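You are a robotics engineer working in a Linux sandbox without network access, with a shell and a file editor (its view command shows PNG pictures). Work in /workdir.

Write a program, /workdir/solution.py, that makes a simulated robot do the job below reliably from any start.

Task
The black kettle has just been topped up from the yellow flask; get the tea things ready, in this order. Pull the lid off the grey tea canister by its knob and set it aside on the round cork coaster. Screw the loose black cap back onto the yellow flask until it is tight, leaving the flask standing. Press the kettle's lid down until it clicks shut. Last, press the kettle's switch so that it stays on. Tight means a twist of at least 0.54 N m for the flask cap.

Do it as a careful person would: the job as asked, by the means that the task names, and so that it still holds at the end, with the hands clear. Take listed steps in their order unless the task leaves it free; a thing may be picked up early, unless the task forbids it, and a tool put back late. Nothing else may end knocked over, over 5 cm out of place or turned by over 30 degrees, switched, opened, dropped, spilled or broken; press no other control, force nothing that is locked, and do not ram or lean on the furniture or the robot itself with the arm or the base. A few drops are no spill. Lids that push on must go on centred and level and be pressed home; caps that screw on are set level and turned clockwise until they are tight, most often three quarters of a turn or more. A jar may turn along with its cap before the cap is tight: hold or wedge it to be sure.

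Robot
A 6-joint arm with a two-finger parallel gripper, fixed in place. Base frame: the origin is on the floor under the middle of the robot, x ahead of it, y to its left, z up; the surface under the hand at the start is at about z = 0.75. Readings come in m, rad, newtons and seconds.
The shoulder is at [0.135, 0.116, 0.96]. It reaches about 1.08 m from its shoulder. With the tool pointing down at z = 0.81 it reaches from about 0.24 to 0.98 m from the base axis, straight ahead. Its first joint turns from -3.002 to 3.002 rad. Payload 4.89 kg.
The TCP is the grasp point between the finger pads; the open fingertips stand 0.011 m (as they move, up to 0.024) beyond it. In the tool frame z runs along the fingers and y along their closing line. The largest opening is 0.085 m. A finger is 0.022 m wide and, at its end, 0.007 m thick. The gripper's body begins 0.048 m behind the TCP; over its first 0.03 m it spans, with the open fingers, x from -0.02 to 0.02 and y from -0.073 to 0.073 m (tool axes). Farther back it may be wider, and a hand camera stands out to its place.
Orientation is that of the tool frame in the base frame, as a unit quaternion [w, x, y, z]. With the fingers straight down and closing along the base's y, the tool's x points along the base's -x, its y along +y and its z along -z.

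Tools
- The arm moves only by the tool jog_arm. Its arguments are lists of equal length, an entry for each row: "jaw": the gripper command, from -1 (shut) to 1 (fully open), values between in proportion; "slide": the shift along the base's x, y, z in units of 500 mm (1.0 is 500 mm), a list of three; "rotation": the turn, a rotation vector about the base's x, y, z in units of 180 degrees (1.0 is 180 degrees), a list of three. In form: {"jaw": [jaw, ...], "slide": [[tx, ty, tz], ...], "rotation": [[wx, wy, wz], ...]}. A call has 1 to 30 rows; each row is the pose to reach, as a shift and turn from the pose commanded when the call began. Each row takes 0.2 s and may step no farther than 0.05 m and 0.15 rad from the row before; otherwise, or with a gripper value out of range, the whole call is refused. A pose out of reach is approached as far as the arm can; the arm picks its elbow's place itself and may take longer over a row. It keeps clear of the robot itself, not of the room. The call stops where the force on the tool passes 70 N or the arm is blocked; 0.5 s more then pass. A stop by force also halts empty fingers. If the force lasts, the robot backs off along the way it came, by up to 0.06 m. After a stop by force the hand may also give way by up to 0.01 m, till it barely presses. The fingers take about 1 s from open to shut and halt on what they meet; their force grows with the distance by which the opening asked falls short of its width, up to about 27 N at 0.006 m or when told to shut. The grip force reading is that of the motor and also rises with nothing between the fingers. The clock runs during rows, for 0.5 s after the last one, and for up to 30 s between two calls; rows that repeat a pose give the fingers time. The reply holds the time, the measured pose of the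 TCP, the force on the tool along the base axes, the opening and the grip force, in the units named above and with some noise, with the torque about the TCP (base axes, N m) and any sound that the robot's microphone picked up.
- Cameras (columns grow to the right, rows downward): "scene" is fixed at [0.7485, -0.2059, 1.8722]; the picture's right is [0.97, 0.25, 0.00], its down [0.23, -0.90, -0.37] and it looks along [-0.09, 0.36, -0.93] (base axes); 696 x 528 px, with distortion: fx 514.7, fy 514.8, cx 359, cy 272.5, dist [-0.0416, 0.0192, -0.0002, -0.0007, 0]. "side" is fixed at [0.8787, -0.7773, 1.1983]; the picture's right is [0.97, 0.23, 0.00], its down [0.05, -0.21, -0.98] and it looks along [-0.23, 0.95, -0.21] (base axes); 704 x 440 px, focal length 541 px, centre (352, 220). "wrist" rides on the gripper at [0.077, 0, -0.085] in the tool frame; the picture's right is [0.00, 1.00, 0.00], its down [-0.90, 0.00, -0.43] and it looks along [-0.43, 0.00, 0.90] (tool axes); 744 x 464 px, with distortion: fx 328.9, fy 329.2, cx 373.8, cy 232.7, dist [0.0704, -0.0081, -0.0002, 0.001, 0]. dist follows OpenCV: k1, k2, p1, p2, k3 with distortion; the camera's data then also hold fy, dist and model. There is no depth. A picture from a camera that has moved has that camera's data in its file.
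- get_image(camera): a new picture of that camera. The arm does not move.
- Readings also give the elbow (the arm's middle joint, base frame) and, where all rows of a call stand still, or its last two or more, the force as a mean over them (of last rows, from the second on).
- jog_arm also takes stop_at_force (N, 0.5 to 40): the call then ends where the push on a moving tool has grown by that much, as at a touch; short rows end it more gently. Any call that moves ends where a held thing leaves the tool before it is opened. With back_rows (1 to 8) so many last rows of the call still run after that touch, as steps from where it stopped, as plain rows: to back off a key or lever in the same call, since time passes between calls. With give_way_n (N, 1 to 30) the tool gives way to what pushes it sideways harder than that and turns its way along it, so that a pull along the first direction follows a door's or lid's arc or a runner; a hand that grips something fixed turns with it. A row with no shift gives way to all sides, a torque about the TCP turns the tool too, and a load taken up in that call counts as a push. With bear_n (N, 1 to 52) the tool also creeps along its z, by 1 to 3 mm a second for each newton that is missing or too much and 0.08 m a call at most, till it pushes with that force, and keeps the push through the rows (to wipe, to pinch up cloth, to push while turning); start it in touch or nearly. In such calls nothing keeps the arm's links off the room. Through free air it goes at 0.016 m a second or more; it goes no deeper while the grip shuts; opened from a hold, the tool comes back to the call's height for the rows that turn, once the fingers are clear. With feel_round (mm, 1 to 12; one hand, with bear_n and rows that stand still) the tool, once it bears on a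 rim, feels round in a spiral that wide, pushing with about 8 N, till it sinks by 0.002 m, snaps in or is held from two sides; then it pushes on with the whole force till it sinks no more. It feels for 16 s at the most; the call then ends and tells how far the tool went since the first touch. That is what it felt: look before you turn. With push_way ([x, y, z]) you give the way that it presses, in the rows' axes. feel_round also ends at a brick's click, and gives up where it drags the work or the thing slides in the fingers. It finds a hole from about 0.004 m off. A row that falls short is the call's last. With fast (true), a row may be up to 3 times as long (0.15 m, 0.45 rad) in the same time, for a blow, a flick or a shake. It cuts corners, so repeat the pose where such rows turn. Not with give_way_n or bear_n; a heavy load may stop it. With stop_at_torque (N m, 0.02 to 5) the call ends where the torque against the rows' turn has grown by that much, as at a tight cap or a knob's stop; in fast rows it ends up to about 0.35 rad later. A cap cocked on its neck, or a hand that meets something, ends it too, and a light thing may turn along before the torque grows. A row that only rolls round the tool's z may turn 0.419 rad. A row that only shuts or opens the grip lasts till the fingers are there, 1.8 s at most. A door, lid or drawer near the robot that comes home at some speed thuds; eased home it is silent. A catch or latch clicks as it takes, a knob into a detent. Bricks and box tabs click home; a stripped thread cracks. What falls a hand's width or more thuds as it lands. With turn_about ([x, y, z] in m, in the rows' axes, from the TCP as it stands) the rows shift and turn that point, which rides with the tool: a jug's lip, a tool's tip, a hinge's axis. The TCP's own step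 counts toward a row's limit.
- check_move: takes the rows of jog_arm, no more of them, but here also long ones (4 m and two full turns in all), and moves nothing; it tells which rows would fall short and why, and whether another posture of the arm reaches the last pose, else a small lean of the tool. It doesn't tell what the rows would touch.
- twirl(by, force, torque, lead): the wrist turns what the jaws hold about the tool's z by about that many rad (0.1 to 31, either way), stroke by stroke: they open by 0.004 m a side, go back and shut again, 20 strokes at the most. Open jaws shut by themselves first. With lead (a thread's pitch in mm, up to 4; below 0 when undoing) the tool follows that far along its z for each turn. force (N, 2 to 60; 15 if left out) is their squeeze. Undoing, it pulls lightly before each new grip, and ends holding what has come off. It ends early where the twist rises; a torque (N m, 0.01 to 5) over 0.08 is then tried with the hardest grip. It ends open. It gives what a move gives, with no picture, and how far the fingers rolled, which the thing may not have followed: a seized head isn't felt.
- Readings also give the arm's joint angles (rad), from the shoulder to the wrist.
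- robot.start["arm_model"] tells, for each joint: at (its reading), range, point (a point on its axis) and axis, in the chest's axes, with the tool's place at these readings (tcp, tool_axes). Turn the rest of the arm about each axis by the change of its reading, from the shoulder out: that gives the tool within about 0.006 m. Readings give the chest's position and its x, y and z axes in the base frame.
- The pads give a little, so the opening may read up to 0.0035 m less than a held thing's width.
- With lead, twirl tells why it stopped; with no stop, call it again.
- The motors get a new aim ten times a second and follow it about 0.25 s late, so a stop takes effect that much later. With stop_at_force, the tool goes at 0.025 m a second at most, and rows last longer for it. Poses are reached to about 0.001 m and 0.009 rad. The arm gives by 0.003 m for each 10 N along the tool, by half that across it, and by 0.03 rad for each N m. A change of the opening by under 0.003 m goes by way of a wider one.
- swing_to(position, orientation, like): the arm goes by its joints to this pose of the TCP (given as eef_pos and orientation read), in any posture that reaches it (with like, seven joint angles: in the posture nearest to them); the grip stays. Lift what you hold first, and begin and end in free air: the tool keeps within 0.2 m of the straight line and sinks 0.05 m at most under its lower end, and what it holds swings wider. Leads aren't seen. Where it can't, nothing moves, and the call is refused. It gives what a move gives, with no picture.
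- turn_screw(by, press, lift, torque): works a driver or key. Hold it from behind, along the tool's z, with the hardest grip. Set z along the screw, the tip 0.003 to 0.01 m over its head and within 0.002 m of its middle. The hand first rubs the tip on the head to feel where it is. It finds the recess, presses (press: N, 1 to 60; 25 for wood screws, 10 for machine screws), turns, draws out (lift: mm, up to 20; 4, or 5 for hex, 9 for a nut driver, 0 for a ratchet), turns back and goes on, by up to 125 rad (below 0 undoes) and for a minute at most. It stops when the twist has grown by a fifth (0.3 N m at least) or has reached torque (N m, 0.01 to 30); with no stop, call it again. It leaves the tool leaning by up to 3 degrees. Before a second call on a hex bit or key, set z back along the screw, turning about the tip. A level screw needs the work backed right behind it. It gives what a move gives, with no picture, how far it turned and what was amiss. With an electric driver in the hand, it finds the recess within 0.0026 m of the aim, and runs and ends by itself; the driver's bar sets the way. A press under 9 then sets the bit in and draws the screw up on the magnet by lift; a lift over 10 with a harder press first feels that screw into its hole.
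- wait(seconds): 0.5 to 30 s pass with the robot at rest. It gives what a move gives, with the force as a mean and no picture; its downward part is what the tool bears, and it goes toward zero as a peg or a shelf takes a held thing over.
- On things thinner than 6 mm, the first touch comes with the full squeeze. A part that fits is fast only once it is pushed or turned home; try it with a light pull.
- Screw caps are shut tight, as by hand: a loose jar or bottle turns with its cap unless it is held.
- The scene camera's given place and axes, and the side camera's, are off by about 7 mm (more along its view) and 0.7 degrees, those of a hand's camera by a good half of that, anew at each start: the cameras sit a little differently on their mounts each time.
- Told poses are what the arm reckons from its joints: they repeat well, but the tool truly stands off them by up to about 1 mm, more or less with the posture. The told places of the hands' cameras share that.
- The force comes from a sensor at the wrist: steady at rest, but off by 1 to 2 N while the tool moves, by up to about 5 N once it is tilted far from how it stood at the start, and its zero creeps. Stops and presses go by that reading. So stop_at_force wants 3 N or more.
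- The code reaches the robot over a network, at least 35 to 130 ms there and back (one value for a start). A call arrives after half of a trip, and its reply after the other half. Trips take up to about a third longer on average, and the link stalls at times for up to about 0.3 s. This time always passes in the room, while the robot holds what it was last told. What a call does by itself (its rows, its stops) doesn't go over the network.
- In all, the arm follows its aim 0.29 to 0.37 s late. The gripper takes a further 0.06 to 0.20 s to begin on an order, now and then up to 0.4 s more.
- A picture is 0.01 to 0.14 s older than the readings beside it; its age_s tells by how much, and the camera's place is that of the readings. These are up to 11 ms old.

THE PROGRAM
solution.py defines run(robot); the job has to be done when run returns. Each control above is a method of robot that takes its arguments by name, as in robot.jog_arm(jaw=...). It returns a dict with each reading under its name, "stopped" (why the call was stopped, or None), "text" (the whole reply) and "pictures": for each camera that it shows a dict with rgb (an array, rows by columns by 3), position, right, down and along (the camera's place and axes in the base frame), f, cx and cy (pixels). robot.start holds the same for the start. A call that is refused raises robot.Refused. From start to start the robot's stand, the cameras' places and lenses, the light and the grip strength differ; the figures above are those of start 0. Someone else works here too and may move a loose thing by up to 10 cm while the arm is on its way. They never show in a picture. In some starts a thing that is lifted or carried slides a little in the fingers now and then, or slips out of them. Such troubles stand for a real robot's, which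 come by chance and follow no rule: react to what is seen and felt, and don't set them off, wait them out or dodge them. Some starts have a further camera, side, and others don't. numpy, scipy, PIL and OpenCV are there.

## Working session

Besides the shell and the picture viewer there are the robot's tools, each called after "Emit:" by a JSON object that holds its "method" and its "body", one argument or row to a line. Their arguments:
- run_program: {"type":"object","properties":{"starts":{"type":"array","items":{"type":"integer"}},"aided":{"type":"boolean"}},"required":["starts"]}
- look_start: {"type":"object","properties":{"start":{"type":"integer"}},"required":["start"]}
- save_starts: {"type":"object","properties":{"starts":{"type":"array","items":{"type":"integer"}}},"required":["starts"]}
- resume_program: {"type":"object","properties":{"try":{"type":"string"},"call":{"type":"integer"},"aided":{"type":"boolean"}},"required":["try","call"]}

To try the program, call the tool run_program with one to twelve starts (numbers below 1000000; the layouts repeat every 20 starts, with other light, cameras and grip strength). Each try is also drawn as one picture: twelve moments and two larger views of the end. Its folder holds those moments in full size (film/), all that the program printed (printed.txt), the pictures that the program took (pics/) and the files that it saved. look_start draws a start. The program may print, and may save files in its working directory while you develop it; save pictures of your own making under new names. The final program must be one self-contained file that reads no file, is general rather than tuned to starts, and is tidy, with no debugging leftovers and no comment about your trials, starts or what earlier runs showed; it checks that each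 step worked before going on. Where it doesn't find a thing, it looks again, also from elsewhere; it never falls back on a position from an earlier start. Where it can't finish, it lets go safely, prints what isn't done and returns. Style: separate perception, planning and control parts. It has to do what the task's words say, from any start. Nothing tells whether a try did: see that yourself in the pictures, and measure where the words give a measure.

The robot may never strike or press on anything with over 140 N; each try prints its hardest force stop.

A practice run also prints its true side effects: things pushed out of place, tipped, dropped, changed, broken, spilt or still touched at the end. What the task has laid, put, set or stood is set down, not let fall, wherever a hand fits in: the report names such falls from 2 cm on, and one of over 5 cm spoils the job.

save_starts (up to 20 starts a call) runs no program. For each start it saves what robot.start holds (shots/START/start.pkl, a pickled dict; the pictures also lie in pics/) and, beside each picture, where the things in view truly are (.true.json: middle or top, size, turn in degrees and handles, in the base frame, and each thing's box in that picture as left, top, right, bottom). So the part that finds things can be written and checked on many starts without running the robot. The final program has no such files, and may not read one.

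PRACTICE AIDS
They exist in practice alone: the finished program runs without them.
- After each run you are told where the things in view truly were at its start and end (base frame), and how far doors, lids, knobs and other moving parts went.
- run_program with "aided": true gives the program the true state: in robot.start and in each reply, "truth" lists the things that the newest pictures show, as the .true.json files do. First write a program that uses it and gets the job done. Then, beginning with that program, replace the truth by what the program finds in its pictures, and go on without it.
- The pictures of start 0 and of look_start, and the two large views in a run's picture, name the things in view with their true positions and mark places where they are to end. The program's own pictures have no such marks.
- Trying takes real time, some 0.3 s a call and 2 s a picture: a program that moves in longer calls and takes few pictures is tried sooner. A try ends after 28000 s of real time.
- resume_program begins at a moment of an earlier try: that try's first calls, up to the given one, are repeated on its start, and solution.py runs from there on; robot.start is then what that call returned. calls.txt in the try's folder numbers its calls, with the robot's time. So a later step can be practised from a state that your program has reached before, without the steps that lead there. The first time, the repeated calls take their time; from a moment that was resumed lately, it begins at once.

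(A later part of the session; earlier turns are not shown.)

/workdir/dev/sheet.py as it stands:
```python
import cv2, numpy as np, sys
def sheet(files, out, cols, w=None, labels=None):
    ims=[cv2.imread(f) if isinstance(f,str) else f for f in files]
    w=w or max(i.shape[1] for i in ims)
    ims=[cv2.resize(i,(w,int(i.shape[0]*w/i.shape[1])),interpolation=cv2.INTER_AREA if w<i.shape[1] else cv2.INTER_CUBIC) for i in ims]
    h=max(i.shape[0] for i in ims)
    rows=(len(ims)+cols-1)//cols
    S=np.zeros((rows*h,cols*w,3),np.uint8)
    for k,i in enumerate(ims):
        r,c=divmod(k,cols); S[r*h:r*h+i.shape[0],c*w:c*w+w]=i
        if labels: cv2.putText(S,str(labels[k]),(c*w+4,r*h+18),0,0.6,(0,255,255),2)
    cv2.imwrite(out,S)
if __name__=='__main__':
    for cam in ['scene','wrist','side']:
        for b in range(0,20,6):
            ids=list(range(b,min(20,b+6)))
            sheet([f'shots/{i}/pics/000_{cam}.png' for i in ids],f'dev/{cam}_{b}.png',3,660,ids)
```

View /workdir/dev/scene_0.png

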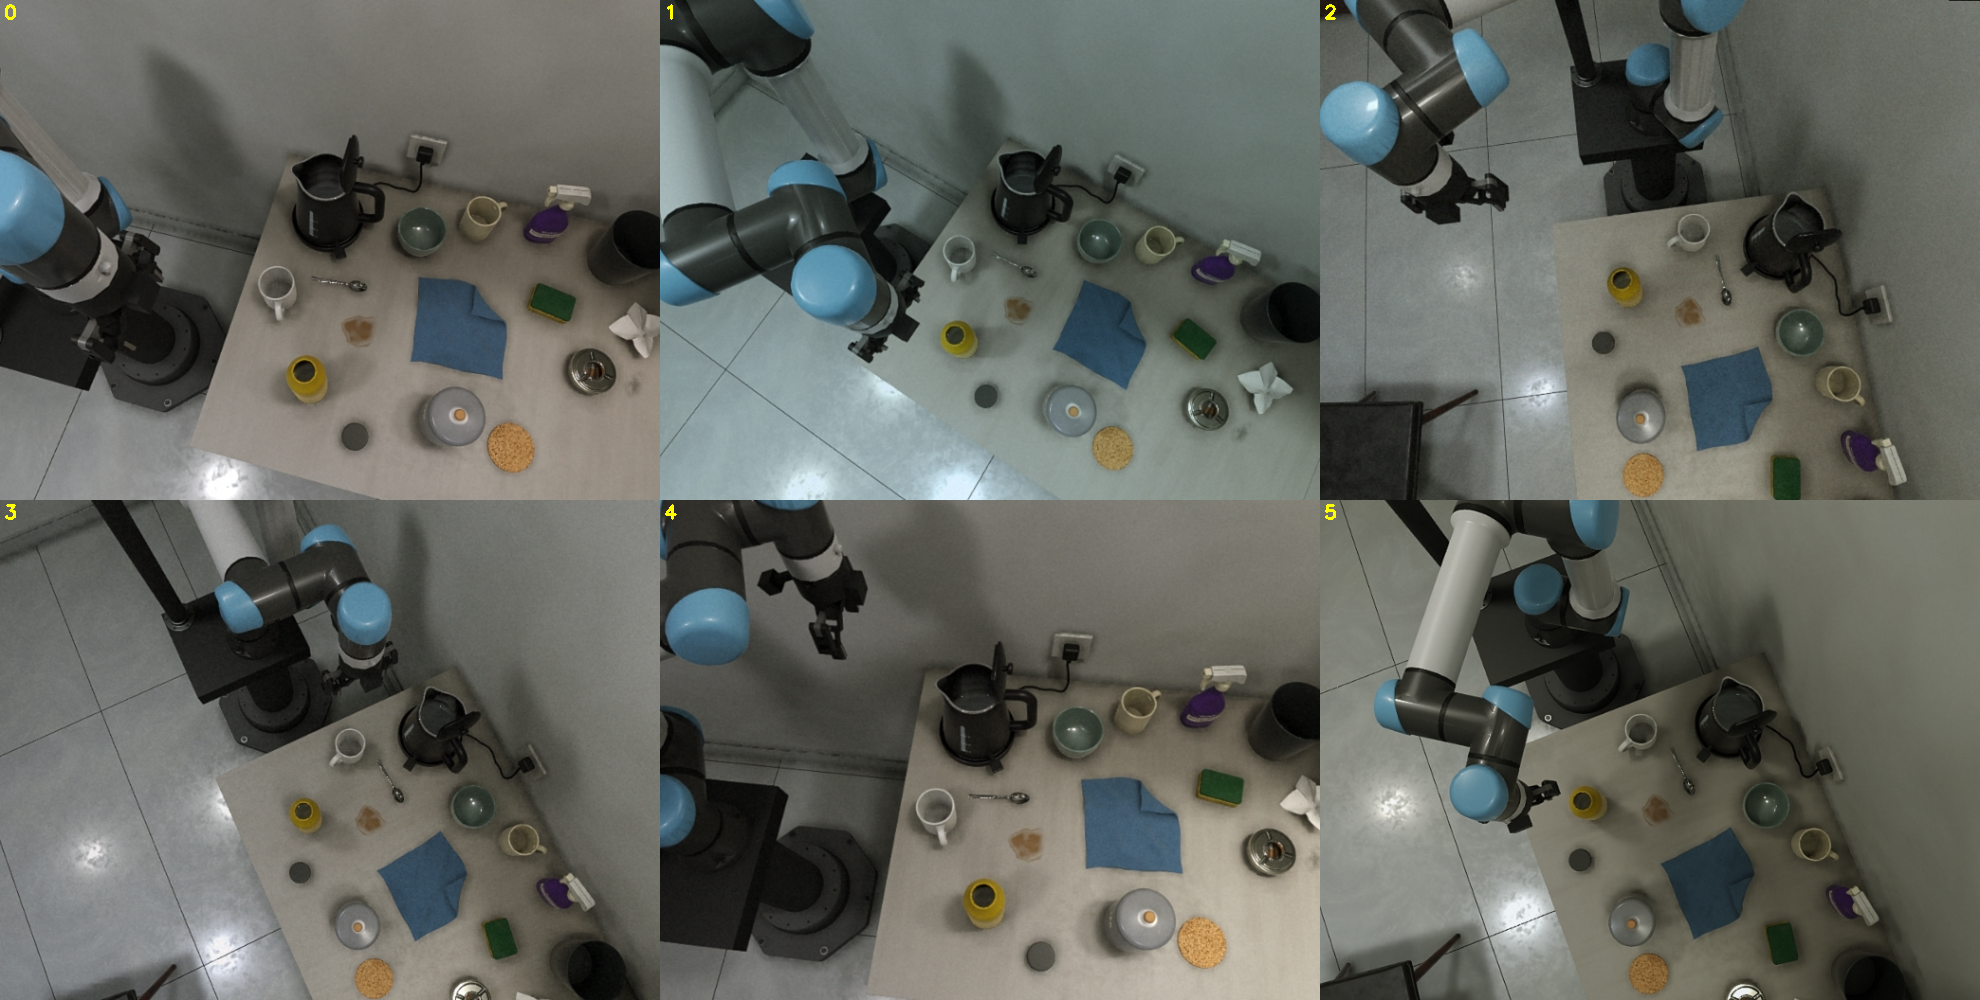

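View /workdir/dev/scene_6.png

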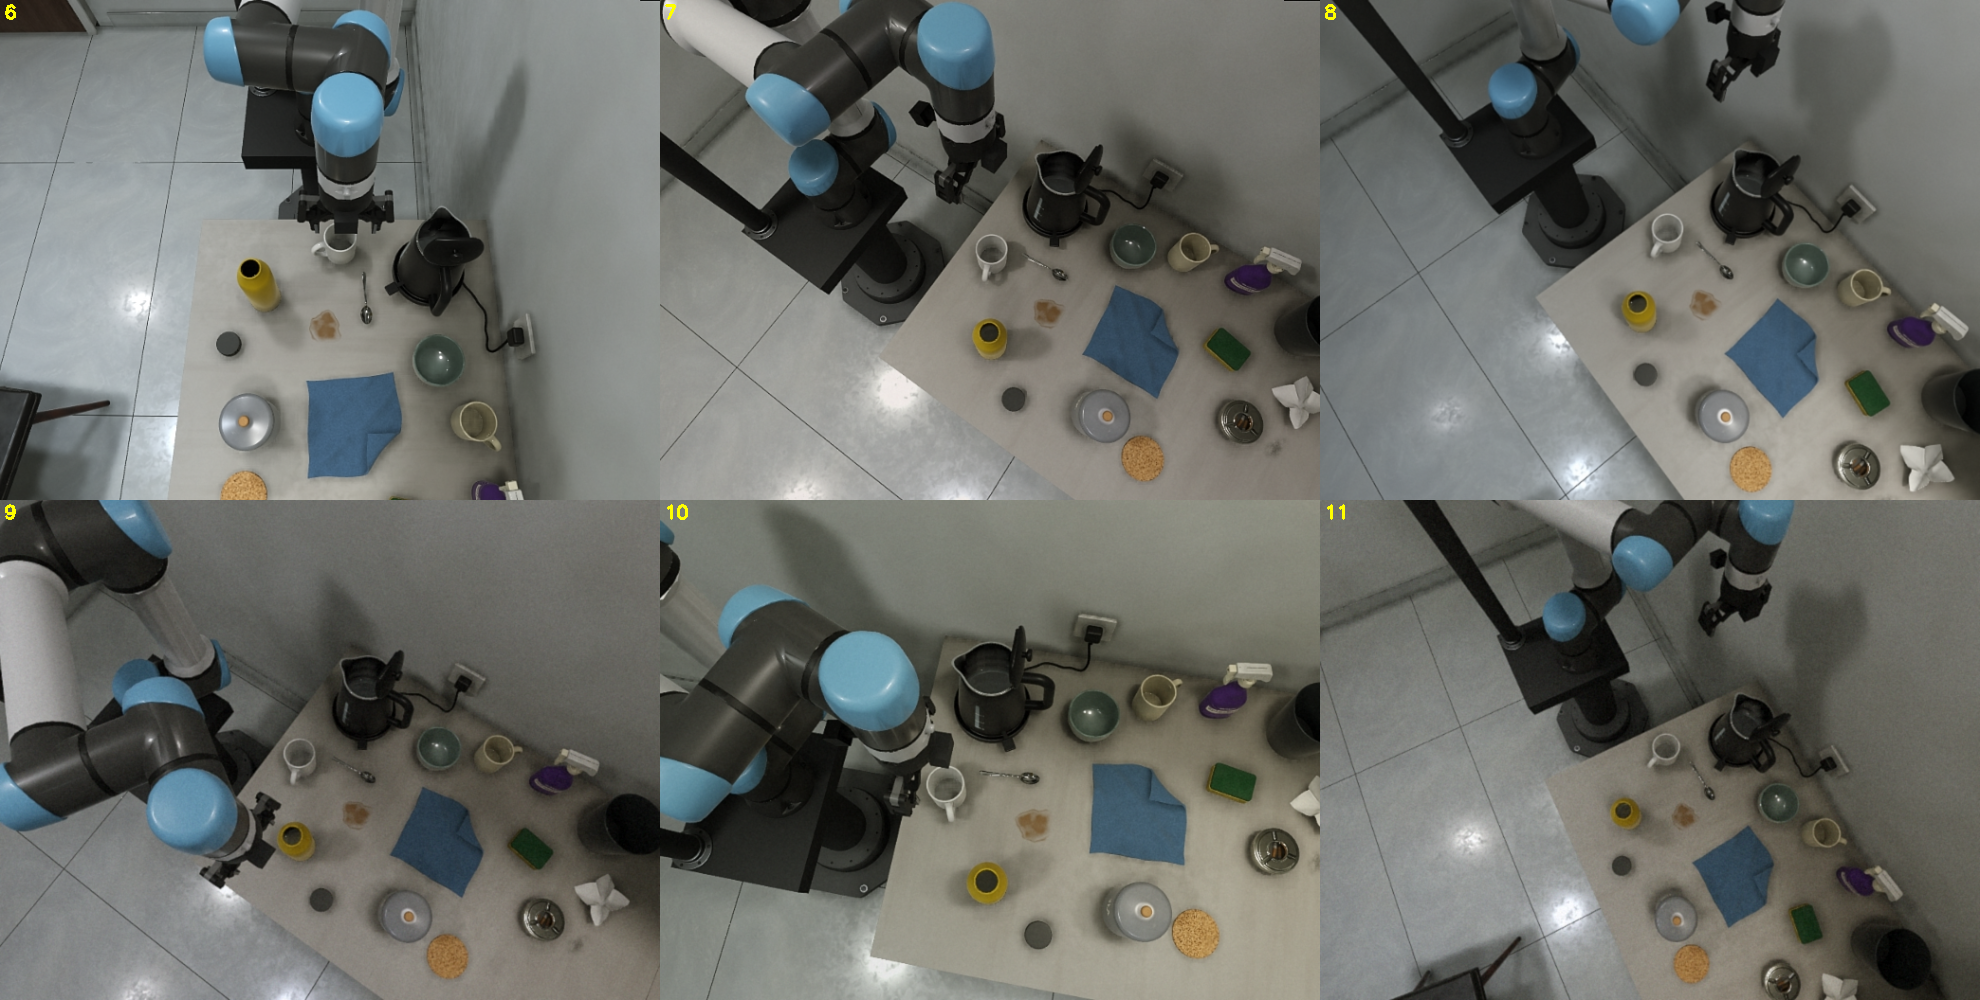

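View /workdir/dev/scene_12.png

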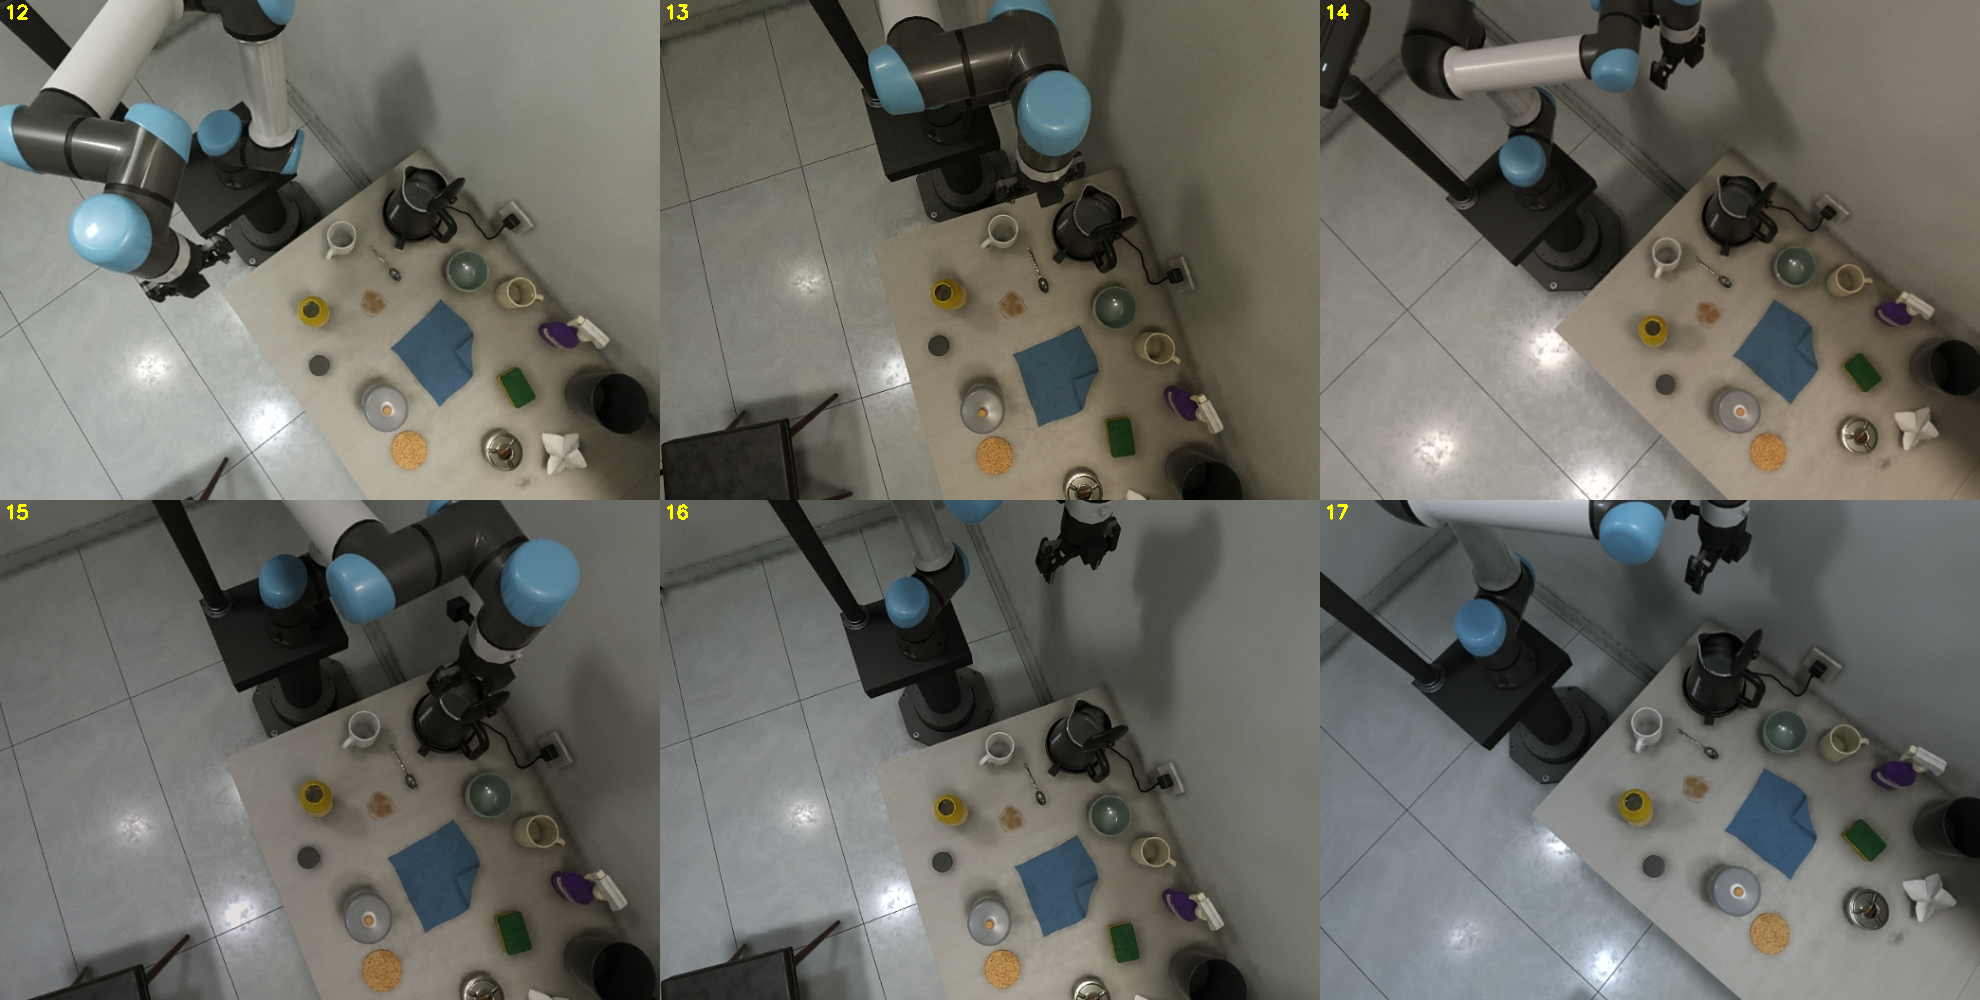

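```bash
cd /workdir; python3 -c "
import json,glob
for i in range(20):
    T={}
    for f in glob.glob(f'shots/{i}/pics/*.true.json'):
        for t in json.load(open(f))['things']: T[t['name']]=t
    print(i)
    for n,t in sorted(T.items()):
        print('   ',n,{k:v for k,v in t.items() if k not in('name','box','moves','tilt')})
" | sed 's/[\x27]//g' | head -120
```

```text
0
    canister {centre: [0.95, -0.08, 0.817], size: [0.106, 0.106, 0.135], yaw: -90.0, foot_top_z: [0.75, 0.885]}
    kettle lid {centre: [0.635, 0.33, 1.022], handles: [[0.657, 0.33, 1.042]], axis: [0.0, 1.0, 0.0], pivot: [0.644, 0.33, 0.965], now: 82.0, shut_open: [0.0, 82.0]}
    kettle switch {centre: [0.638, 0.233, 0.788], handles: [[0.64, 0.229, 0.792]], axis: [0.87, 0.5, 0.0], pivot: [0.618, 0.267, 0.788], now: 0.0, shut_open: [0.0, 14.0]}
    yellow flask {centre: [0.65, -0.08, 0.856], size: [0.076, 0.076, 0.212], yaw: -90.0, foot_top_z: [0.75, 0.962]}
1
    canister {centre: [0.85, -0.08, 0.817], size: [0.106, 0.106, 0.135], yaw: -90.0, foot_top_z: [0.75, 0.885]}
    kettle lid {centre: [0.535, 0.33, 1.022], handles: [[0.557, 0.33, 1.042]], axis: [0.0, 1.0, 0.0], pivot: [0.544, 0.33, 0.965], now: 82.0, shut_open: [0.0, 82.0]}
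    kettle switch {centre: [0.538, 0.233, 0.788], handles: [[0.54, 0.229, 0.792]], axis: [0.87, 0.5, 0.0], pivot: [0.518, 0.267, 0.788], now: 0.0, shut_open: [0.0, 14.0]}
    yellow flask {centre: [0.55, -0.08, 0.856], size: [0.076, 0.076, 0.212], yaw: -90.0, foot_top_z: [0.75, 0.962]}
2
    canister {centre: [0.85, -0.13, 0.817], size: [0.106, 0.106, 0.135], yaw: -90.0, foot_top_z: [0.75, 0.885]}
    kettle lid {centre: [0.535, 0.28, 1.022], handles: [[0.557, 0.28, 1.042]], axis: [0.0, 1.0, 0.0], pivot: [0.544, 0.28, 0.965], now: 82.0, shut_open: [0.0, 82.0]}
    kettle switch {centre: [0.538, 0.183, 0.788], handles: [[0.54, 0.179, 0.792]], axis: [0.87, 0.5, 0.0], pivot: [0.518, 0.217, 0.788], now: 0.0, shut_open: [0.0, 14.0]}
    yellow flask {centre: [0.55, -0.13, 0.856], size: [0.076, 0.076, 0.212], yaw: -90.0, foot_top_z: [0.75, 0.962]}
3
    canister {centre: [0.9, -0.08, 0.817], size: [0.106, 0.106, 0.135], yaw: -90.0, foot_top_z: [0.75, 0.885]}
    kettle lid {centre: [0.585, 0.331, 1.022], handles: [[0.606, 0.33, 1.042]], axis: [0.0, 1.0, 0.0], pivot: [0.594, 0.33, 0.965], now: 82.0, shut_open: [0.0, 82.0]}
    kettle switch {centre: [0.587, 0.233, 0.788], handles: [[0.59, 0.229, 0.792]], axis: [0.87, 0.5, 0.0], pivot: [0.568, 0.267, 0.788], now: 0.0, shut_open: [0.0, 14.0]}
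    yellow flask {centre: [0.6, -0.08, 0.856], size: [0.076, 0.076, 0.212], yaw: -90.0, foot_top_z: [0.75, 0.962]}
4
    canister {centre: [0.95, -0.08, 0.817], size: [0.106, 0.106, 0.135], yaw: -90.0, foot_top_z: [0.75, 0.885]}
    kettle {centre: [0.614, 0.33, 0.864], size: [0.219, 0.156, 0.196], yaw: 0.0, foot_top_z: [0.766, 0.962], handles: [[0.707, 0.33, 0.879]]}
    kettle lid {centre: [0.635, 0.33, 1.022], handles: [[0.657, 0.33, 1.042]], axis: [0.0, 1.0, 0.0], pivot: [0.644, 0.33, 0.965], now: 82.0, shut_open: [0.0, 82.0]}
    kettle switch {centre: [0.638, 0.233, 0.788], handles: [[0.64, 0.229, 0.792]], axis: [0.87, 0.5, 0.0], pivot: [0.618, 0.267, 0.788], now: 0.0, shut_open: [0.0, 14.0]}
    yellow flask {centre: [0.65, -0.08, 0.856], size: [0.076, 0.076, 0.212], yaw: -90.0, foot_top_z: [0.75, 0.962]}
5
    canister {centre: [0.85, -0.08, 0.817], size: [0.106, 0.106, 0.135], yaw: -90.0, foot_top_z: [0.75, 0.885]}
    flask cap {centre: [0.67, -0.16, 0.761], size: [0.056, 0.056, 0.022], yaw: -90.0, foot_top_z: [0.75, 0.772]}
    kettle lid {centre: [0.535, 0.33, 1.022], handles: [[0.557, 0.33, 1.042]], axis: [0.0, 1.0, 0.0], pivot: [0.544, 0.33, 0.965], now: 82.0, shut_open: [0.0, 82.0]}
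    kettle switch {centre: [0.538, 0.233, 0.788], handles: [[0.54, 0.229, 0.792]], axis: [0.87, 0.5, 0.0], pivot: [0.518, 0.267, 0.788], now: 0.0, shut_open: [0.0, 14.0]}
    lid {centre: [0.85, -0.08, 0.893], size: [0.112, 0.112, 0.044], yaw: -90.0, foot_top_z: [0.871, 0.915], handles: [[0.85, -0.08, 0.91]]}
    yellow flask {centre: [0.55, -0.08, 0.856], size: [0.076, 0.076, 0.212], yaw: -90.0, foot_top_z: [0.75, 0.962]}
6
    canister {centre: [0.85, -0.13, 0.817], size: [0.106, 0.106, 0.135], yaw: -90.0, foot_top_z: [0.75, 0.885]}
    kettle {centre: [0.513, 0.28, 0.864], size: [0.219, 0.156, 0.196], yaw: 0.0, foot_top_z: [0.766, 0.962], handles: [[0.607, 0.28, 0.879]]}
    kettle lid {centre: [0.535, 0.281, 1.022], handles: [[0.556, 0.28, 1.042]], axis: [0.0, 1.0, 0.0], pivot: [0.544, 0.28, 0.965], now: 82.0, shut_open: [0.0, 82.0]}
    kettle switch {centre: [0.537, 0.183, 0.788], handles: [[0.54, 0.179, 0.792]], axis: [0.87, 0.5, 0.0], pivot: [0.518, 0.217, 0.788], now: 0.0, shut_open: [0.0, 14.0]}
    mug {centre: [0.43, 0.04, 0.797], size: [0.116, 0.078, 0.095], yaw: -70.0, foot_top_z: [0.75, 0.845], handles: [[0.448, -0.01, 0.805]]}
    teaspoon {centre: [0.55, 0.12, 0.757], size: [0.14, 0.029, 0.014], yaw: 2.0, foot_top_z: [0.75, 0.764], handles: [[0.531, 0.119, 0.757]]}
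    yellow flask {centre: [0.55, -0.13, 0.856], size: [0.076, 0.076, 0.212], yaw: -90.0, foot_top_z: [0.75, 0.962]}
7
    canister {centre: [0.9, -0.08, 0.817], size: [0.106, 0.106, 0.135], yaw: -90.0, foot_top_z: [0.75, 0.885]}
    kettle lid {centre: [0.585, 0.33, 1.022], handles: [[0.607, 0.33, 1.042]], axis: [0.0, 1.0, 0.0], pivot: [0.594, 0.33, 0.965], now: 82.0, shut_open: [0.0, 82.0]}
    kettle switch {centre: [0.588, 0.233, 0.788], handles: [[0.59, 0.229, 0.792]], axis: [0.87, 0.5, 0.0], pivot: [0.568, 0.267, 0.788], now: 0.0, shut_open: [0.0, 14.0]}
    yellow flask {centre: [0.6, -0.08, 0.856], size: [0.076, 0.076, 0.212], yaw: -90.0, foot_top_z: [0.75, 0.962]}
8
    canister {centre: [0.95, -0.08, 0.817], size: [0.106, 0.106, 0.135], yaw: -90.0, foot_top_z: [0.75, 0.885]}
    kettle {centre: [0.614, 0.33, 0.864], size: [0.219, 0.156, 0.196], yaw: 0.0, foot_top_z: [0.766, 0.962], handles: [[0.707, 0.33, 0.879]]}
    kettle lid {centre: [0.635, 0.33, 1.022], handles: [[0.657, 0.33, 1.042]], axis: [0.0, 1.0, 0.0], pivot: [0.644, 0.33, 0.965], now: 82.0, shut_open: [0.0, 82.0]}
    kettle switch {centre: [0.638, 0.233, 0.788], handles: [[0.64, 0.229, 0.792]], axis: [0.87, 0.5, 0.0], pivot: [0.618, 0.267, 0.788], now: 0.0, shut_open: [0.0, 14.0]}
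    yellow flask {centre: [0.65, -0.08, 0.856], size: [0.076, 0.076, 0.212], yaw: -90.0, foot_top_z: [0.75, 0.962]}
9
    canister {centre: [0.85, -0.08, 0.817], size: [0.106, 0.106, 0.135], yaw: -90.0, foot_top_z: [0.75, 0.885]}
    kettle lid {centre: [0.535, 0.33, 1.022], handles: [[0.557, 0.33, 1.042]], axis: [0.0, 1.0, 0.0], pivot: [0.544, 0.33, 0.965], now: 82.0, shut_open: [0.0, 82.0]}
    kettle switch {centre: [0.538, 0.233, 0.788], handles: [[0.54, 0.229, 0.792]], axis: [0.87, 0.5, 0.0], pivot: [0.518, 0.267, 0.788], now: 0.0, shut_open: [0.0, 14.0]}
    lid {centre: [0.85, -0.08, 0.893], size: [0.112, 0.112, 0.044], yaw: -90.0, foot_top_z: [0.871, 0.915], handles: [[0.85, -0.08, 0.91]]}
    yellow flask {centre: [0.55, -0.08, 0.856], size: [0.076, 0.076, 0.212], yaw: -90.0, foot_top_z: [0.75, 0.962]}
10
    canister {centre: [0.85, -0.13, 0.817], size: [0.106, 0.106, 0.135], yaw: -90.0, foot_top_z: [0.75, 0.885]}
    kettle lid {centre: [0.535, 0.28, 1.022], handles: [[0.557, 0.28, 1.042]], axis: [0.0, 1.0, 0.0], pivot: [0.544, 0.28, 0.965], now: 82.0, shut_open: [0.0, 82.0]}
    kettle switch {centre: [0.538, 0.183, 0.788], handles: [[0.54, 0.179, 0.792]], axis: [0.87, 0.5, 0.0], pivot: [0.518, 0.217, 0.788], now: 0.0, shut_open: [0.0, 14.0]}
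    mug {centre: [0.43, 0.04, 0.797], size: [0.116, 0.078, 0.095], yaw: -70.0, foot_top_z: [0.75, 0.845], handles: [[0.448, -0.01, 0.805]]}
    yellow flask {centre: [0.55, -0.13, 0.856], size: [0.076, 0.076, 0.212], yaw: -90.0, foot_top_z: [0.75, 0.962]}
11
    canister {centre: [0.9, -0.08, 0.817], size: [0.106, 0.106, 0.135], yaw: -90.0, foot_top_z: [0.75, 0.885]}
    kettle {centre: [0.564, 0.33, 0.864], size: [0.219, 0.156, 0.196], yaw: 0.0, foot_top_z: [0.766, 0.962], handles: [[0.657, 0.33, 0.879]]}
    kettle lid {centre: [0.585, 0.33, 1.022], handles: [[0.607, 0.33, 1.042]], axis: [0.0, 1.0, 0.0], pivot: [0.594, 0.33, 0.965], now: 82.0, shut_open: [0.0, 82.0]}
    kettle switch {centre: [0.588, 0.233, 0.788], handles: [[0.59, 0.229, 0.792]], axis: [0.87, 0.5, 0.0], pivot: [0.568, 0.267, 0.788], now: 0.0, shut_open: [0.0, 14.0]}
    yellow flask {centre: [0.6, -0.08, 0.856], size: [0.076, 0.076, 0.212], yaw: -90.0, foot_top_z: [0.75, 0.962]}
12
    canister {centre: [0.85, -0.08, 0.817], size: [0.106, 0.106, 0.135], yaw: -90.0, foot_top_z: [0.75, 0.885]}
    kettle lid {centre: [0.535, 0.33, 1.022], handles: [[0.557, 0.33, 1.042]], axis: [0.0, 1.0, 0.0], pivot: [0.544, 0.33, 0.965], now: 82.0, shut_open: [0.0, 82.0]}
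    kettle switch {centre: [0.538, 0.233, 0.788], handles: [[0.54, 0.229, 0.792]], axis: [0.87, 0.5, 0.0], pivot: [0.518, 0.267, 0.788], now: 0.0, shut_open: [0.0, 14.0]}
    yellow flask {centre: [0.55, -0.08, 0.856], size: [0.076, 0.076, 0.212], yaw: -90.0, foot_top_z: [0.75, 0.962]}
13
    canister {centre: [0.85, -0.13, 0.817], size: [0.106, 0.106, 0.135], yaw: -90.0, foot_top_z: [0.75, 0.885]}
    kettle lid {centre: [0.535, 0.281, 1.022], handles: [[0.556, 0.28, 1.042]], axis: [0.0, 1.0, 0.0], pivot: [0.544, 0.28, 0.965], now: 82.0, shut_open: [0.0, 82.0]}
    kettle switch {centre: [0.537, 0.183, 0.788], handles: [[0.54, 0.179, 0.792]], axis: [0.87, 0.5, 0.0], pivot: [0.518, 0.217, 0.788], now: 0.0, shut_open: [0.0, 14.0]}
    yellow flask {centre: [0.55, -0.13, 0.856], size: [0.076, 0.076, 0.212], yaw: -90.0, foot_top_z: [0.75, 0.962]}
14
    canister {centre: [0.9, -0.08, 0.817], size: [0.106, 0.106, 0.135], yaw: -90.0, foot_top_z: [0.75, 0.885]}
    kettle lid {centre: [0.585, 0.33, 1.022], handles: [[0.607, 0.33, 1.042]], axis: [0.0, 1.0, 0.0], pivot: [0.594, 0.33, 0.965], now: 82.0, shut_open: [0.0, 82.0]}
    kettle switch {centre: [0.588, 0.233, 0.788], handles: [[0.59, 0.229, 0.792]], axis: [0.87, 0.5, 0.0], pivot: [0.568, 0.267, 0.788], now: 0.0, shut_open: [0.0, 14.0]}
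    yellow flask {centre: [0.6, -0.08, 0.856], size: [0.076, 0.076, 0.212], yaw: -90.0, foot_top_z: [0.75, 0.962]}
15
    canister {centre: [0.85, -0.13, 0.817], size: [0.106, 0.106, 0.135], yaw: -90.0, foot_top_z: [0.75, 0.885]}
    kettle {centre: [0.514, 0.28, 0.864], size: [0.219, 0.156, 0.196], yaw: 0.0, foot_top_z: [0.766, 0.962], handles: [[0.607, 0.28, 0.879]]}
    kettle base plug {centre: [0.68, 0.438, 0.9], size: [0.036, 0.04, 0.043], yaw: 0.0, foot_top_z: [0.88, 0.92]}
    kettle lid {centre: [0.535, 0.28, 1.022], handles: [[0.557, 0.28, 1.042]], axis: [0.0, 1.0, 0.0], pivot: [0.544, 0.28, 0.965], now: 82.0, shut_open: [0.0, 82.0]}
    kettle switch {centre: [0.538, 0.183, 0.788], handles: [[0.54, 0.179, 0.792]], axis: [0.87, 0.5, 0.0], pivot: [0.518, 0.217, 0.788], now: 0.0, shut_open: [0.0, 14.0]}
    yellow flask {centre: [0.55, -0.13, 0.856], size: [0.076, 0.076, 0.212], yaw: -90.0, foot_top_z: [0.75, 0.962]}
16
    canister {centre: [0.9, -0.08, 0.817], size: [0.106, 0.106, 0.135], yaw: -90.0, foot_top_z: [0.75, 0.885]}
    kettle lid {centre: [0.585, 0.33, 1.022], handles: [[0.607, 0.33, 1.042]], axis: [0.0, 1.0, 0.0], pivot: [0.594, 0.33, 0.965], now: 82.0, shut_open: [0.0, 82.0]}
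    kettle switch {centre: [0.588, 0.233, 0.788], handles: [[0.59, 0.229, 0.792]], axis: [0.87, 0.5, 0.0], pivot: [0.568, 0.267, 0.788], now: 0.0, shut_open: [0.0, 14.0]}
    yellow flask {centre: [0.6, -0.08, 0.856], size: [0.076, 0.076, 0.212], yaw: -90.0, foot_top_z: [0.75, 0.962]}
17
    canister {centre: [0.9, -0.08, 0.817], size: [0.106, 0.106, 0.135], yaw: -90.0, foot_top_z: [0.75, 0.885]}
    kettle {centre: [0.564, 0.33, 0.864], size: [0.219, 0.156, 0.196], yaw: 0.0, foot_top_z: [0.766, 0.962], handles: [[0.657, 0.33, 0.879]]}
    kettle base {centre: [0.532, 0.33, 0.761], size: [0.179, 0.179, 0.023], yaw: 0.0, foot_top_z: [0.75, 0.773]}
    kettle base plug {centre: [0.73, 0.488, 0.9], size: [0.036, 0.04, 0.043], yaw: 0.0, foot_top_z: [0.88, 0.92]}
    kettle lid {centre: [0.585, 0.33, 1.022], handles: [[0.607, 0.33, 1.042]], axis: [0.0, 1.0, 0.0], pivot: [0.594, 0.33, 0.965], now: 82.0, shut_open: [0.0, 82.0]}
    kettle switch {centre: [0.588, 0.233, 0.788], handles: [[0.59, 0.229, 0.792]], axis: [0.87, 0.5, 0.0], pivot: [0.568, 0.267, 0.788], now: 0.0, shut_open: [0.0, 14.0]}
    yellow flask {centre: [0.6, -0.08, 0.856], size: [0.076, 0.076, 0.212], yaw: -90.0, foot_top_z: [0.75, 0.962]}
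18
    canister {centre: [0.9, -0.08, 0.817], size: [0.106, 0.106, 0.135], yaw: -90.0, foot_top_z: [0.75, 0.885]}
    kettle lid {centre: [0.585, 0.33, 1.022], handles: [[0.607, 0.33, 1.042]], axis: [0.0, 1.0, 0.0], pivot: [0.594, 0.33, 0.965], now: 82.0, shut_open: [0.0, 82.0]}
    kettle switch {centre: [0.588, 0.233, 0.788], handles: [[0.59, 0.229, 0.792]], axis: [0.87, 0.5, 0.0], pivot: [0.568, 0.267, 0.788], now: 0.0, shut_open: [0.0, 14.0]}
    yellow flask {centre: [0.6, -0.08, 0.856], size: [0.076, 0.076, 0.212], yaw: -90.0, foot_top_z: [0.75, 0.962]}
19
    canister {centre: [0.9, -0.08, 0.817], size: [0.106, 0.106, 0.135], yaw: -90.0, foot_top_z: [0.75, 0.885]}
    kettle {centre: [0.564, 0.33, 0.864], size: [0.219, 0.156, 0.196], yaw: 0.0, foot_top_z: [0.766, 0.962], handles: [[0.657, 0.33, 0.879]]}
    kettle lid {centre: [0.585, 0.33, 1.022], handles: [[0.607, 0.33, 1.042]], axis: [0.0, 1.0, 0.0], pivot: [0.594, 0.33, 0.965], now: 82.0, shut_open: [0.0, 82.0]}
    kettle switch {centre: [0.588, 0.233, 0.788], handles: [[0.59, 0.229, 0.792]], axis: [0.87, 0.5, 0.0], pivot: [0.568, 0.267, 0.788], now: 0.0, shut_open: [0.0, 14.0]}
    yellow flask {centre: [0.6, -0.08, 0.856], size: [0.076, 0.076, 0.212], yaw: -90.0, foot_top_z: [0.75, 0.962]}
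```

```bash
cd /workdir; cat > dev/lib0.py <<'E'
import numpy as np, pickle, time
from scipy.spatial.transform import Rotation as Rot
DOWN=np.array([[-1.,0,0],[0,1,0],[0,0,-1]])
def q2R(q): return Rot.from_quat([q[1],q[2],q[3],q[0]]).as_matrix()
def rv(v): return Rot.from_rotvec(v).as_matrix()
def tool(yaw=0,lean=0,roll=0):
    """yaw about base z (deg), lean: fingers point outward along yaw; roll about tool z"""
    return rv([0,0,np.radians(yaw)])@rv([0,-np.radians(lean),0])@DOWN@rv([0,0,np.radians(roll)])
class Arm:
    def __init__(s,robot):
        s.r=robot; s.last=robot.start; s.jaw=1.0; s.shots=[]
    @property
    def p(s): return np.array(s.last['eef_pos'])
    @property
    def R(s): return q2R(s.last['orientation'])
    def rows(s,p,R,step=0.045,astep=0.14):
        d=np.array(p)-s.p; w=Rot.from_matrix(R@s.R.T).as_rotvec()
        n=max(1,int(np.ceil(max(np.linalg.norm(d)/step,np.linalg.norm(w)/astep))))
        return d,w,n
    def jog(s,D,W,J=None,**k):
        J=J if J is not None else [s.jaw]*len(D)
        s.last=s.r.jog_arm(jaw=[float(j) for j in J],slide=(np.array(D)/0.5).tolist(),rotation=(np.array(W)/np.pi).tolist(),**k)
        s.jaw=J[-1]
        return s.last
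    def go(s,p,R=None,step=0.045,astep=0.14,**k):
        R=s.R if R is None else R
        while True:
            d,w,n=s.rows(p,R,step,astep)
            m=min(n,30)
            t=np.arange(1,m+1)[:,None]/n
            s.jog(t*d,t*w,**k)
            if m==n or s.last['stopped']: return s.last
    def check(s,p,R):
        d,w,n=s.rows(p,R)
        return s.r.check_move(jaw=[s.jaw],slide=[(d/0.5).tolist()],rotation=[(w/np.pi).tolist()])
    def grip(s,j,n=2):
        return s.jog(np.zeros((n,3)),np.zeros((n,3)),[j]*n)
    def shot(s,cam='wrist'):
        r=s.r.get_image(camera=cam); return r
    def say(s,tag=''):
        l=s.last
        print(tag,'t',l['time'],'p',l['eef_pos'],'F',l['contact_force'],'M',l['moment'],'gap',l['finger_gap'],l['gripper_force'],'stop',l['stopped'])
E
cat > dev/e1.py <<'E'
def run(robot):
    a=Arm(robot)
    print([m for m in dir(robot) if not m.startswith('_')])
    for t in robot.start['truth']: print(t)
    for p,R in [((0.95,-0.08,0.91),tool(0,0)),((0.95,-0.08,0.98),tool(0,0)),((0.95,-0.08,0.98),tool(0,15)),((1.07,-0.11,0.80),tool(0,15)),((1.07,-0.11,0.80),tool(0,25)),((1.07,-0.11,0.98),tool(0,25)),((1.07,-0.11,0.98),tool(0,35))]:
        r=a.check(p,R); print(p,r['text'] if isinstance(r,dict) else r)
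    shots=[]
    def S(p,R):
        t0=time.time()
        r=a.go(p,R); print(r['text']); print({k:(list(v) if k=='pictures' else 0) for k,v in r.items()},time.time()-t0)
        t0=time.time()
        r=a.shot(); print(r['text'],time.time()-t0); print([t for t in r['truth'] if t['name'] not in('canister','yellow flask','kettle lid','kettle switch')]); shots.append(r)
    S((0.66,-0.08,1.15),tool())
    S((0.66,-0.08,1.02),tool())
    S((0.77,-0.16,1.05),tool())
    S((0.77,-0.16,0.92),tool(30))
    S((0.88,-0.10,1.05),tool(0,20))
    S((0.92,-0.09,0.98),tool(0,25))
    S((0.70,0.0,1.15),tool(0,0))
    S((0.58,0.25,1.16),tool(0,0))
    S((0.60,0.18,1.12),tool(90,20))
    S((0.68,0.14,1.0),tool(120,20))
    S((0.68,0.16,0.90),tool(120,20))
    pickle.dump(shots,open('shots.pkl','wb'))
E
cat dev/lib0.py dev/e1.py > solution.py
```

```text
(no output)
```

Emit:
{"method": "run_program", "body": {
  "starts": [0],
  "aided": true
}}

```text
start 0: the program ran to its end; ended at 22 s after 29 calls; force stops 0; side effects: none; picture: runs/002_start0/film.png
truly, at the start (base frame, m): canister middle [0.95, -0.08, 0.817], turned -90.0 degrees; yellow flask middle [0.65, -0.08, 0.856], turned -90.0 degrees; kettle lid middle [0.635, 0.33, 1.022], turned to 82.0 degrees (shut 0.0, open 82.0); kettle switch middle [0.638, 0.233, 0.788], turned to 0.0 degrees (shut 0.0, open 14.0)
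truly, at the end (base frame, m): canister middle [0.95, -0.08, 0.817], turned -90.0 degrees; yellow flask middle [0.65, -0.08, 0.856], turned -90.0 degrees; kettle lid middle [0.635, 0.33, 1.022], turned to 82.0 degrees (shut 0.0, open 82.0); kettle switch middle [0.638, 0.233, 0.788], turned to 0.0 degrees (shut 0.0, open 14.0); teaspoon middle [0.65, 0.17, 0.757], turned 2.0 degrees; kettle middle [0.614, 0.33, 0.864], turned 0.0 degrees; mug middle [0.53, 0.09, 0.797], turned -70.0 degrees; kettle base middle [0.582, 0.33, 0.761], turned 0.0 degrees; slop bowl middle [0.815, 0.33, 0.785], turned -90.0 degrees; cleaning cloth middle [0.948, 0.137, 0.755], its own corners [[0.854, 0.028, 0.753], [1.063, 0.038, 0.757], [0.97, 0.171, 0.759], [0.834, 0.233, 0.755]], 88% lying open; kettle base cord middle [0.716, 0.457, 0.776]; kettle base plug middle [0.78, 0.488, 0.9], turned 0.0 degrees; flask cap middle [0.77, -0.16, 0.761], turned -90.0 degrees; lid middle [0.95, -0.08, 0.893], turned -90.0 degrees; mug middle [0.96, 0.41, 0.797], turned 40.0 degrees
truly, parts that move: kettle lid turns from 0 (shut) to 82 (open) degrees: 82 at the start, 82 to 82 on the way, 82 at the end; kettle switch turns from 0 (shut) to 14 (open) degrees: 0 at the start, 0 to 0 on the way, 0 at the end
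e: 0.1
joint angles: [-0.07, 0.513, 0.0, 1.546, 1.861, 1.283, -2.196]
elbow: [0.268, -0.0071, 1.3301]
joints allow a turn about the tool's z of: [5.236, -0.873]
chest position: [0.0001, 0.0001, 0.9601]
chest axes: [[1.0, 0.0, -0.0001], [0.0, 1.0, 0.0], [0.0001, 0.0, 1.0]]
{'stopped': 0, 'text': 0, 'time': 0, 'eef_pos': 0, 'orientation': 0, 'contact_force': 0, 'moment': 0, 'finger_gap': 0, 'gripper_force': 0, 'joint angles': 0, 'elbow': 0, "joints allow a turn about the tool's z of": 0, 'chest position': 0, 'chest axes': 0, 'truth': 0, 'pictures': []} 0.5352187156677246
taken 0.9062738418579102
[{'name': 'teaspoon', 'centre': [0.65, 0.17, 0.757], 'size': [0.14, 0.029, 0.014], 'yaw': 2.0, 'tilt': 0, 'foot_top_z': [0.75, 0.764], 'handles': [[0.631, 0.169, 0.757]]}, {'name': 'kettle', 'centre': [0.614, 0.33, 0.864], 'size': [0.219, 0.156, 0.196], 'yaw': 0.0, 'tilt': 0, 'foot_top_z': [0.766, 0.962], 'handles': [[0.707, 0.33, 0.879]]}, {'name': 'mug', 'centre': [0.53, 0.09, 0.797], 'size': [0.116, 0.078, 0.095], 'yaw': -70.0, 'tilt': 0, 'foot_top_z': [0.75, 0.845], 'handles': [[0.548, 0.04, 0.805]]}, {'name': 'kettle base', 'centre': [0.582, 0.33, 0.761], 'size': [0.179, 0.179, 0.023], 'yaw': 0.0, 'tilt': 0, 'foot_top_z': [0.75, 0.773]}, {'name': 'slop bowl', 'centre': [0.815, 0.33, 0.785], 'size': [0.116, 0.113, 0.07], 'yaw': -90.0, 'tilt': 0, 'foot_top_z': [0.75, 0.82]}, {'name': 'cleaning cloth', 'centre': [0.948, 0.137, 0.755], 'corners': [[1.063, 0.038, 0.757], [1.054, 0.164, 0.761], [0.834, 0.233, 0.755], [0.854, 0.028, 0.753]], 'top_z': 0.77, 'own_corners': [[0.854, 0.028, 0.753], [1.063, 0.038, 0.757], [0.97, 0.171, 0.759], [0.834, 0.233, 0.755]], 'lies_open': 0.88}, {'name': 'kettle base cord', 'centre': [0.716, 0.457, 0.776], 'corners': [[0.789, 0.469, 0.778], [0.782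, 0.476, 0.835], [0.582, 0.414, 0.758], [0.582, 0.414, 0.758]], 'top_z': 0.87}, {'name': 'kettle base plug', 'centre': [0.78, 0.488, 0.9], 'size': [0.036, 0.04, 0.043], 'yaw': 0.0, 'tilt': 90, 'foot_top_z': [0.88, 0.92]}, {'name': 'flask cap', 'centre': [0.77, -0.16, 0.761], 'size': [0.056, 0.056, 0.022], 'yaw': -90.0, 'tilt': 0, 'foot_top_z': [0.75, 0.772]}, {'name': 'lid', 'centre': [0.95, -0.08, 0.893], 'size': [0.112, 0.112, 0.044], 'yaw': -90.0, 'tilt': 0, 'foot_top_z': [0.871, 0.915], 'handles': [[0.95, -0.08, 0.91]]}, {'name': 'mug', 'centre': [0.96, 0.41, 0.797], 'size': [0.116, 0.078, 0.095], 'yaw': 40.0, 'tilt': 0, 'foot_top_z': [0.75, 0.845], 'handles': [[1.001, 0.444, 0.805]]}]
```

```bash
cd /workdir; ls runs/002_start0 runs/002_start0/pics | head -60; head -c 4200 runs/002_start0/printed.txt | cut -c1-600; cat runs/002_start0/calls.txt | head -12 | cut -c1-200; python3 -c "
import sys,glob; sys.path.insert(0,'dev')
from sheet import sheet
f=sorted(glob.glob('runs/002_start0/pics/*wrist.png')); print(f)
sheet(f[-11:-5],'dev/a.png',2,labels=range(6)); sheet(f[-5:],'dev/b.png',2,labels=range(6,11))"
```

```text
runs/002_start0:
calls.txt
film
film.png
pics
printed.txt
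shots.pkl
solution.py

runs/002_start0/pics:
000_scene.json
000_scene.png
000_side.json
000_side.png
000_wrist.json
000_wrist.png
009_wrist.json
009_wrist.png
011_wrist.json
011_wrist.png
014_wrist.json
014_wrist.png
016_wrist.json
016_wrist.png
018_wrist.json
018_wrist.png
020_wrist.json
020_wrist.png
023_wrist.json
023_wrist.png
025_wrist.json
025_wrist.png
028_wrist.json
028_wrist.png
030_wrist.json
030_wrist.png
032_wrist.json
032_wrist.png
['Refused', 'start']
{'name': 'canister', 'centre': [0.95, -0.08, 0.817], 'size': [0.106, 0.106, 0.135], 'yaw': -90.0, 'tilt': 0, 'foot_top_z': [0.75, 0.885]}
{'name': 'yellow flask', 'centre': [0.65, -0.08, 0.856], 'size': [0.076, 0.076, 0.212], 'yaw': -90.0, 'tilt': 0, 'foot_top_z': [0.75, 0.962]}
{'name': 'kettle lid', 'centre': [0.635, 0.33, 1.022], 'handles': [[0.657, 0.33, 1.042]], 'moves': 'turns', 'axis': [0.0, 1.0, 0.0], 'pivot': [0.644, 0.33, 0.965], 'now': 82.0, 'shut_open': [0.0, 82.0]}
{'name': 'kettle switch', 'centre': [0.638, 0.233, 0.788], 'handles': [[0.64, 0.229, 0.792]], 'moves': 'turns', 'axis': [0.87, 0.5, 0.0], 'pivot': [0.618, 0.267, 0.788], 'now': 0.0, 'shut_open': [0.0, 14.0]}
(0.95, -0.08, 0.91) every row is in reach
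(0.95, -0.08, 0.98) would fall short: row 1 (row 1: joint 3 at its end (1 is at the shoulder); short by 0.011 m and 0.0 rad; no clear posture reaches the last pose from here; it does with the tool turned by [0.0, -0.262, 0.0] rad about the base axes)
(0.95, -0.08, 0.98) every row is in reach
(1.07, -0.11, 0.8) would fall short: row 1 (row 1: joint 3 at its end (1 is at the shoulder); short by 0.046 m and 0.017 rad; no clear posture reaches the last pose from here)
(1.07, -0.11, 0.8) every row is in reach
(1.07, -0.11, 0.98) would fall short: row 1 (row 1: joint 3 at its end (1 is at the shoulder); short by 0.03 m and 0.017 rad; no clear posture reaches the last pose from here; it does with the tool turned by [0.0, -0.524, 0.0] rad about the base axes)
(1.07, -0.11, 0.98) every row is in reach
time: 2.7
eef_pos: [0.6599, -0.0797, 1.1494]
orientation: [-0.002, 0.0, 1.0, 0.0]
contact_force: [0.3, 0.4, 0.0]
moment: [-0.09, 0.04, 0.01]
finger_gap: 0.0851
gripper_force: 0.1
joint angles: [-0.354, 0.236, 0.0, 1.286, 1.52, 1.573, -0.354]
elbow: [0.1559, -0.028, 1.373]
joints allow a turn about the tool's z of: [3.316, -2.618]
chest position: [0.0001, 0.0001, 0.9601]
chest axes: [[1.0, 0.0, 0.0], [0.0, 1.0, 0.0], [0.0, 0.0, 1.0]]
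{'stopped': 0, 'text': 0, 'time': 0, 'eef_pos': 0, 'orientation': 0, 'contact_force': 0, 'moment': 0, 'finger_gap': 0, 'gripper_force': 0, 'joint angles': 0, 'elbow': 0, "joints allow a turn about the tool's z of": 0, 'chest position': 0, 'chest axes': 0, 'truth': 0, 'pictures': []} 0.6814582347869873
taken 1.056190013885498
[{'name': 'lid', 'centre': [0.95, -0.08, 0.893], 'size': [0.112, 0.112, 0.044], 'yaw': -90.0, 'tilt': 0, 'foot_top_z': [0.871, 0.915], 'handles': [[0.95, -0.08, 0.91]]}, {'name': 'flask cap', 'centre': [0.77, -0.16, 0.761], 'size': [0.056, 0.056, 0.022], 'yaw': -90.0, 'tilt': 0, 'foot_top_z': [0.75, 0.772]}, {'name': 'mug', 'centre': [0.53, 0.09, 0.797], 'size': [0.116, 0.078, 0.095], 'yaw': -70.0, 'tilt': 0, 'foot_top_z': [0.75, 0.845], 'handles': [[0.548, 0.04, 0.805]]}]
time: 4.3
eef_pos: [0.66, -0.0804, 1.0202]
orientation: [0.002, 0.0, 1.0, 0.002]
contact_force: [0.0, -0.1, -0.1]
moment: [0.03, 0.01, 0.02]
finger_gap: 0.0851
gripper_force: 0.2
joint angles: [-0.358, 0.269, 0.0, 1.581, 1.852, 1.567, -0.358]
elbow: [0.1679, -0.0329, 1.3698]
joints allow a turn about the tool's z of: [3.316, -2.618]
chest position: [-0.0, 0.0001, 0.9601]
chest axes: [[1.0, 0.0, 0.0], [0.0, 1.0, 0.0], [0.0, 0.0, 1.0]]
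{'stopped': 0, 'text': 0, 'time': 0, 'eef_pos': 0, 'orientation': 0, 'contact_force': 0, 'moment': 0, 'finger_gap': 0, 'gripper_force': 0, 'joint angles': 0, 'elbow': 0, "joints allow a turn about the tool's z of": 0, 'chest position': 0, 'chest axes': 0, 'truth': 0, 'pictures': []} 0.5450561046600342
taken 0.8132925033569336
[{'name': 'flask cap', 'centre': [0.77, -0.16, 0.761], 'size': [0.056, 0.056, 0.022], 'yaw': -90.0, 'tilt': 0, 'foot_top_z': [0.75, 0.772]}, {'name': 'lid', 'centre': [0.95, -0.08, 0.893], 'size': [0.112, 0.112, 0.044], 'yaw': -90.0, 'tilt': 0, 'foot_top_z': [0.871, 0.915], 'handles': [[0.95, -0.08, 0.91]]}, {'name': 'mug', 'centre': [0.53, 0.09, 0.797], 'size': [0.116, 0.078, 0.095], 'yaw': -70.0, 'tilt': 0, 'foot_top_z': [0.75, 0.845], 'handles': [[0.548, 0.04, 0.805]]}, {'name': 'teaspoon', 'centre': [0.65, 0.17, 0.757], 'size': [0.14, 0.029, 0.014], 'yaw': 2.0, 'tilt': 0, 'foot_top_z': [0.
1 0.1 s check_move
2 0.2 s check_move
3 0.3 s check_move
4 0.4 s check_move
5 0.5 s check_move
6 0.6 s check_move
7 0.7 s check_move
8 2.7 s jog_arm
9 2.8 s get_image
10 4.3 s jog_arm
11 4.4 s get_image
12 6.0 s jog_arm
['runs/002_start0/pics/000_wrist.png', 'runs/002_start0/pics/009_wrist.png', 'runs/002_start0/pics/011_wrist.png', 'runs/002_start0/pics/014_wrist.png', 'runs/002_start0/pics/016_wrist.png', 'runs/002_start0/pics/018_wrist.png', 'runs/002_start0/pics/020_wrist.png', 'runs/002_start0/pics/023_wrist.png', 'runs/002_start0/pics/025_wrist.png', 'runs/002_start0/pics/028_wrist.png', 'runs/002_start0/pics/030_wrist.png', 'runs/002_start0/pics/032_wrist.png']
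```

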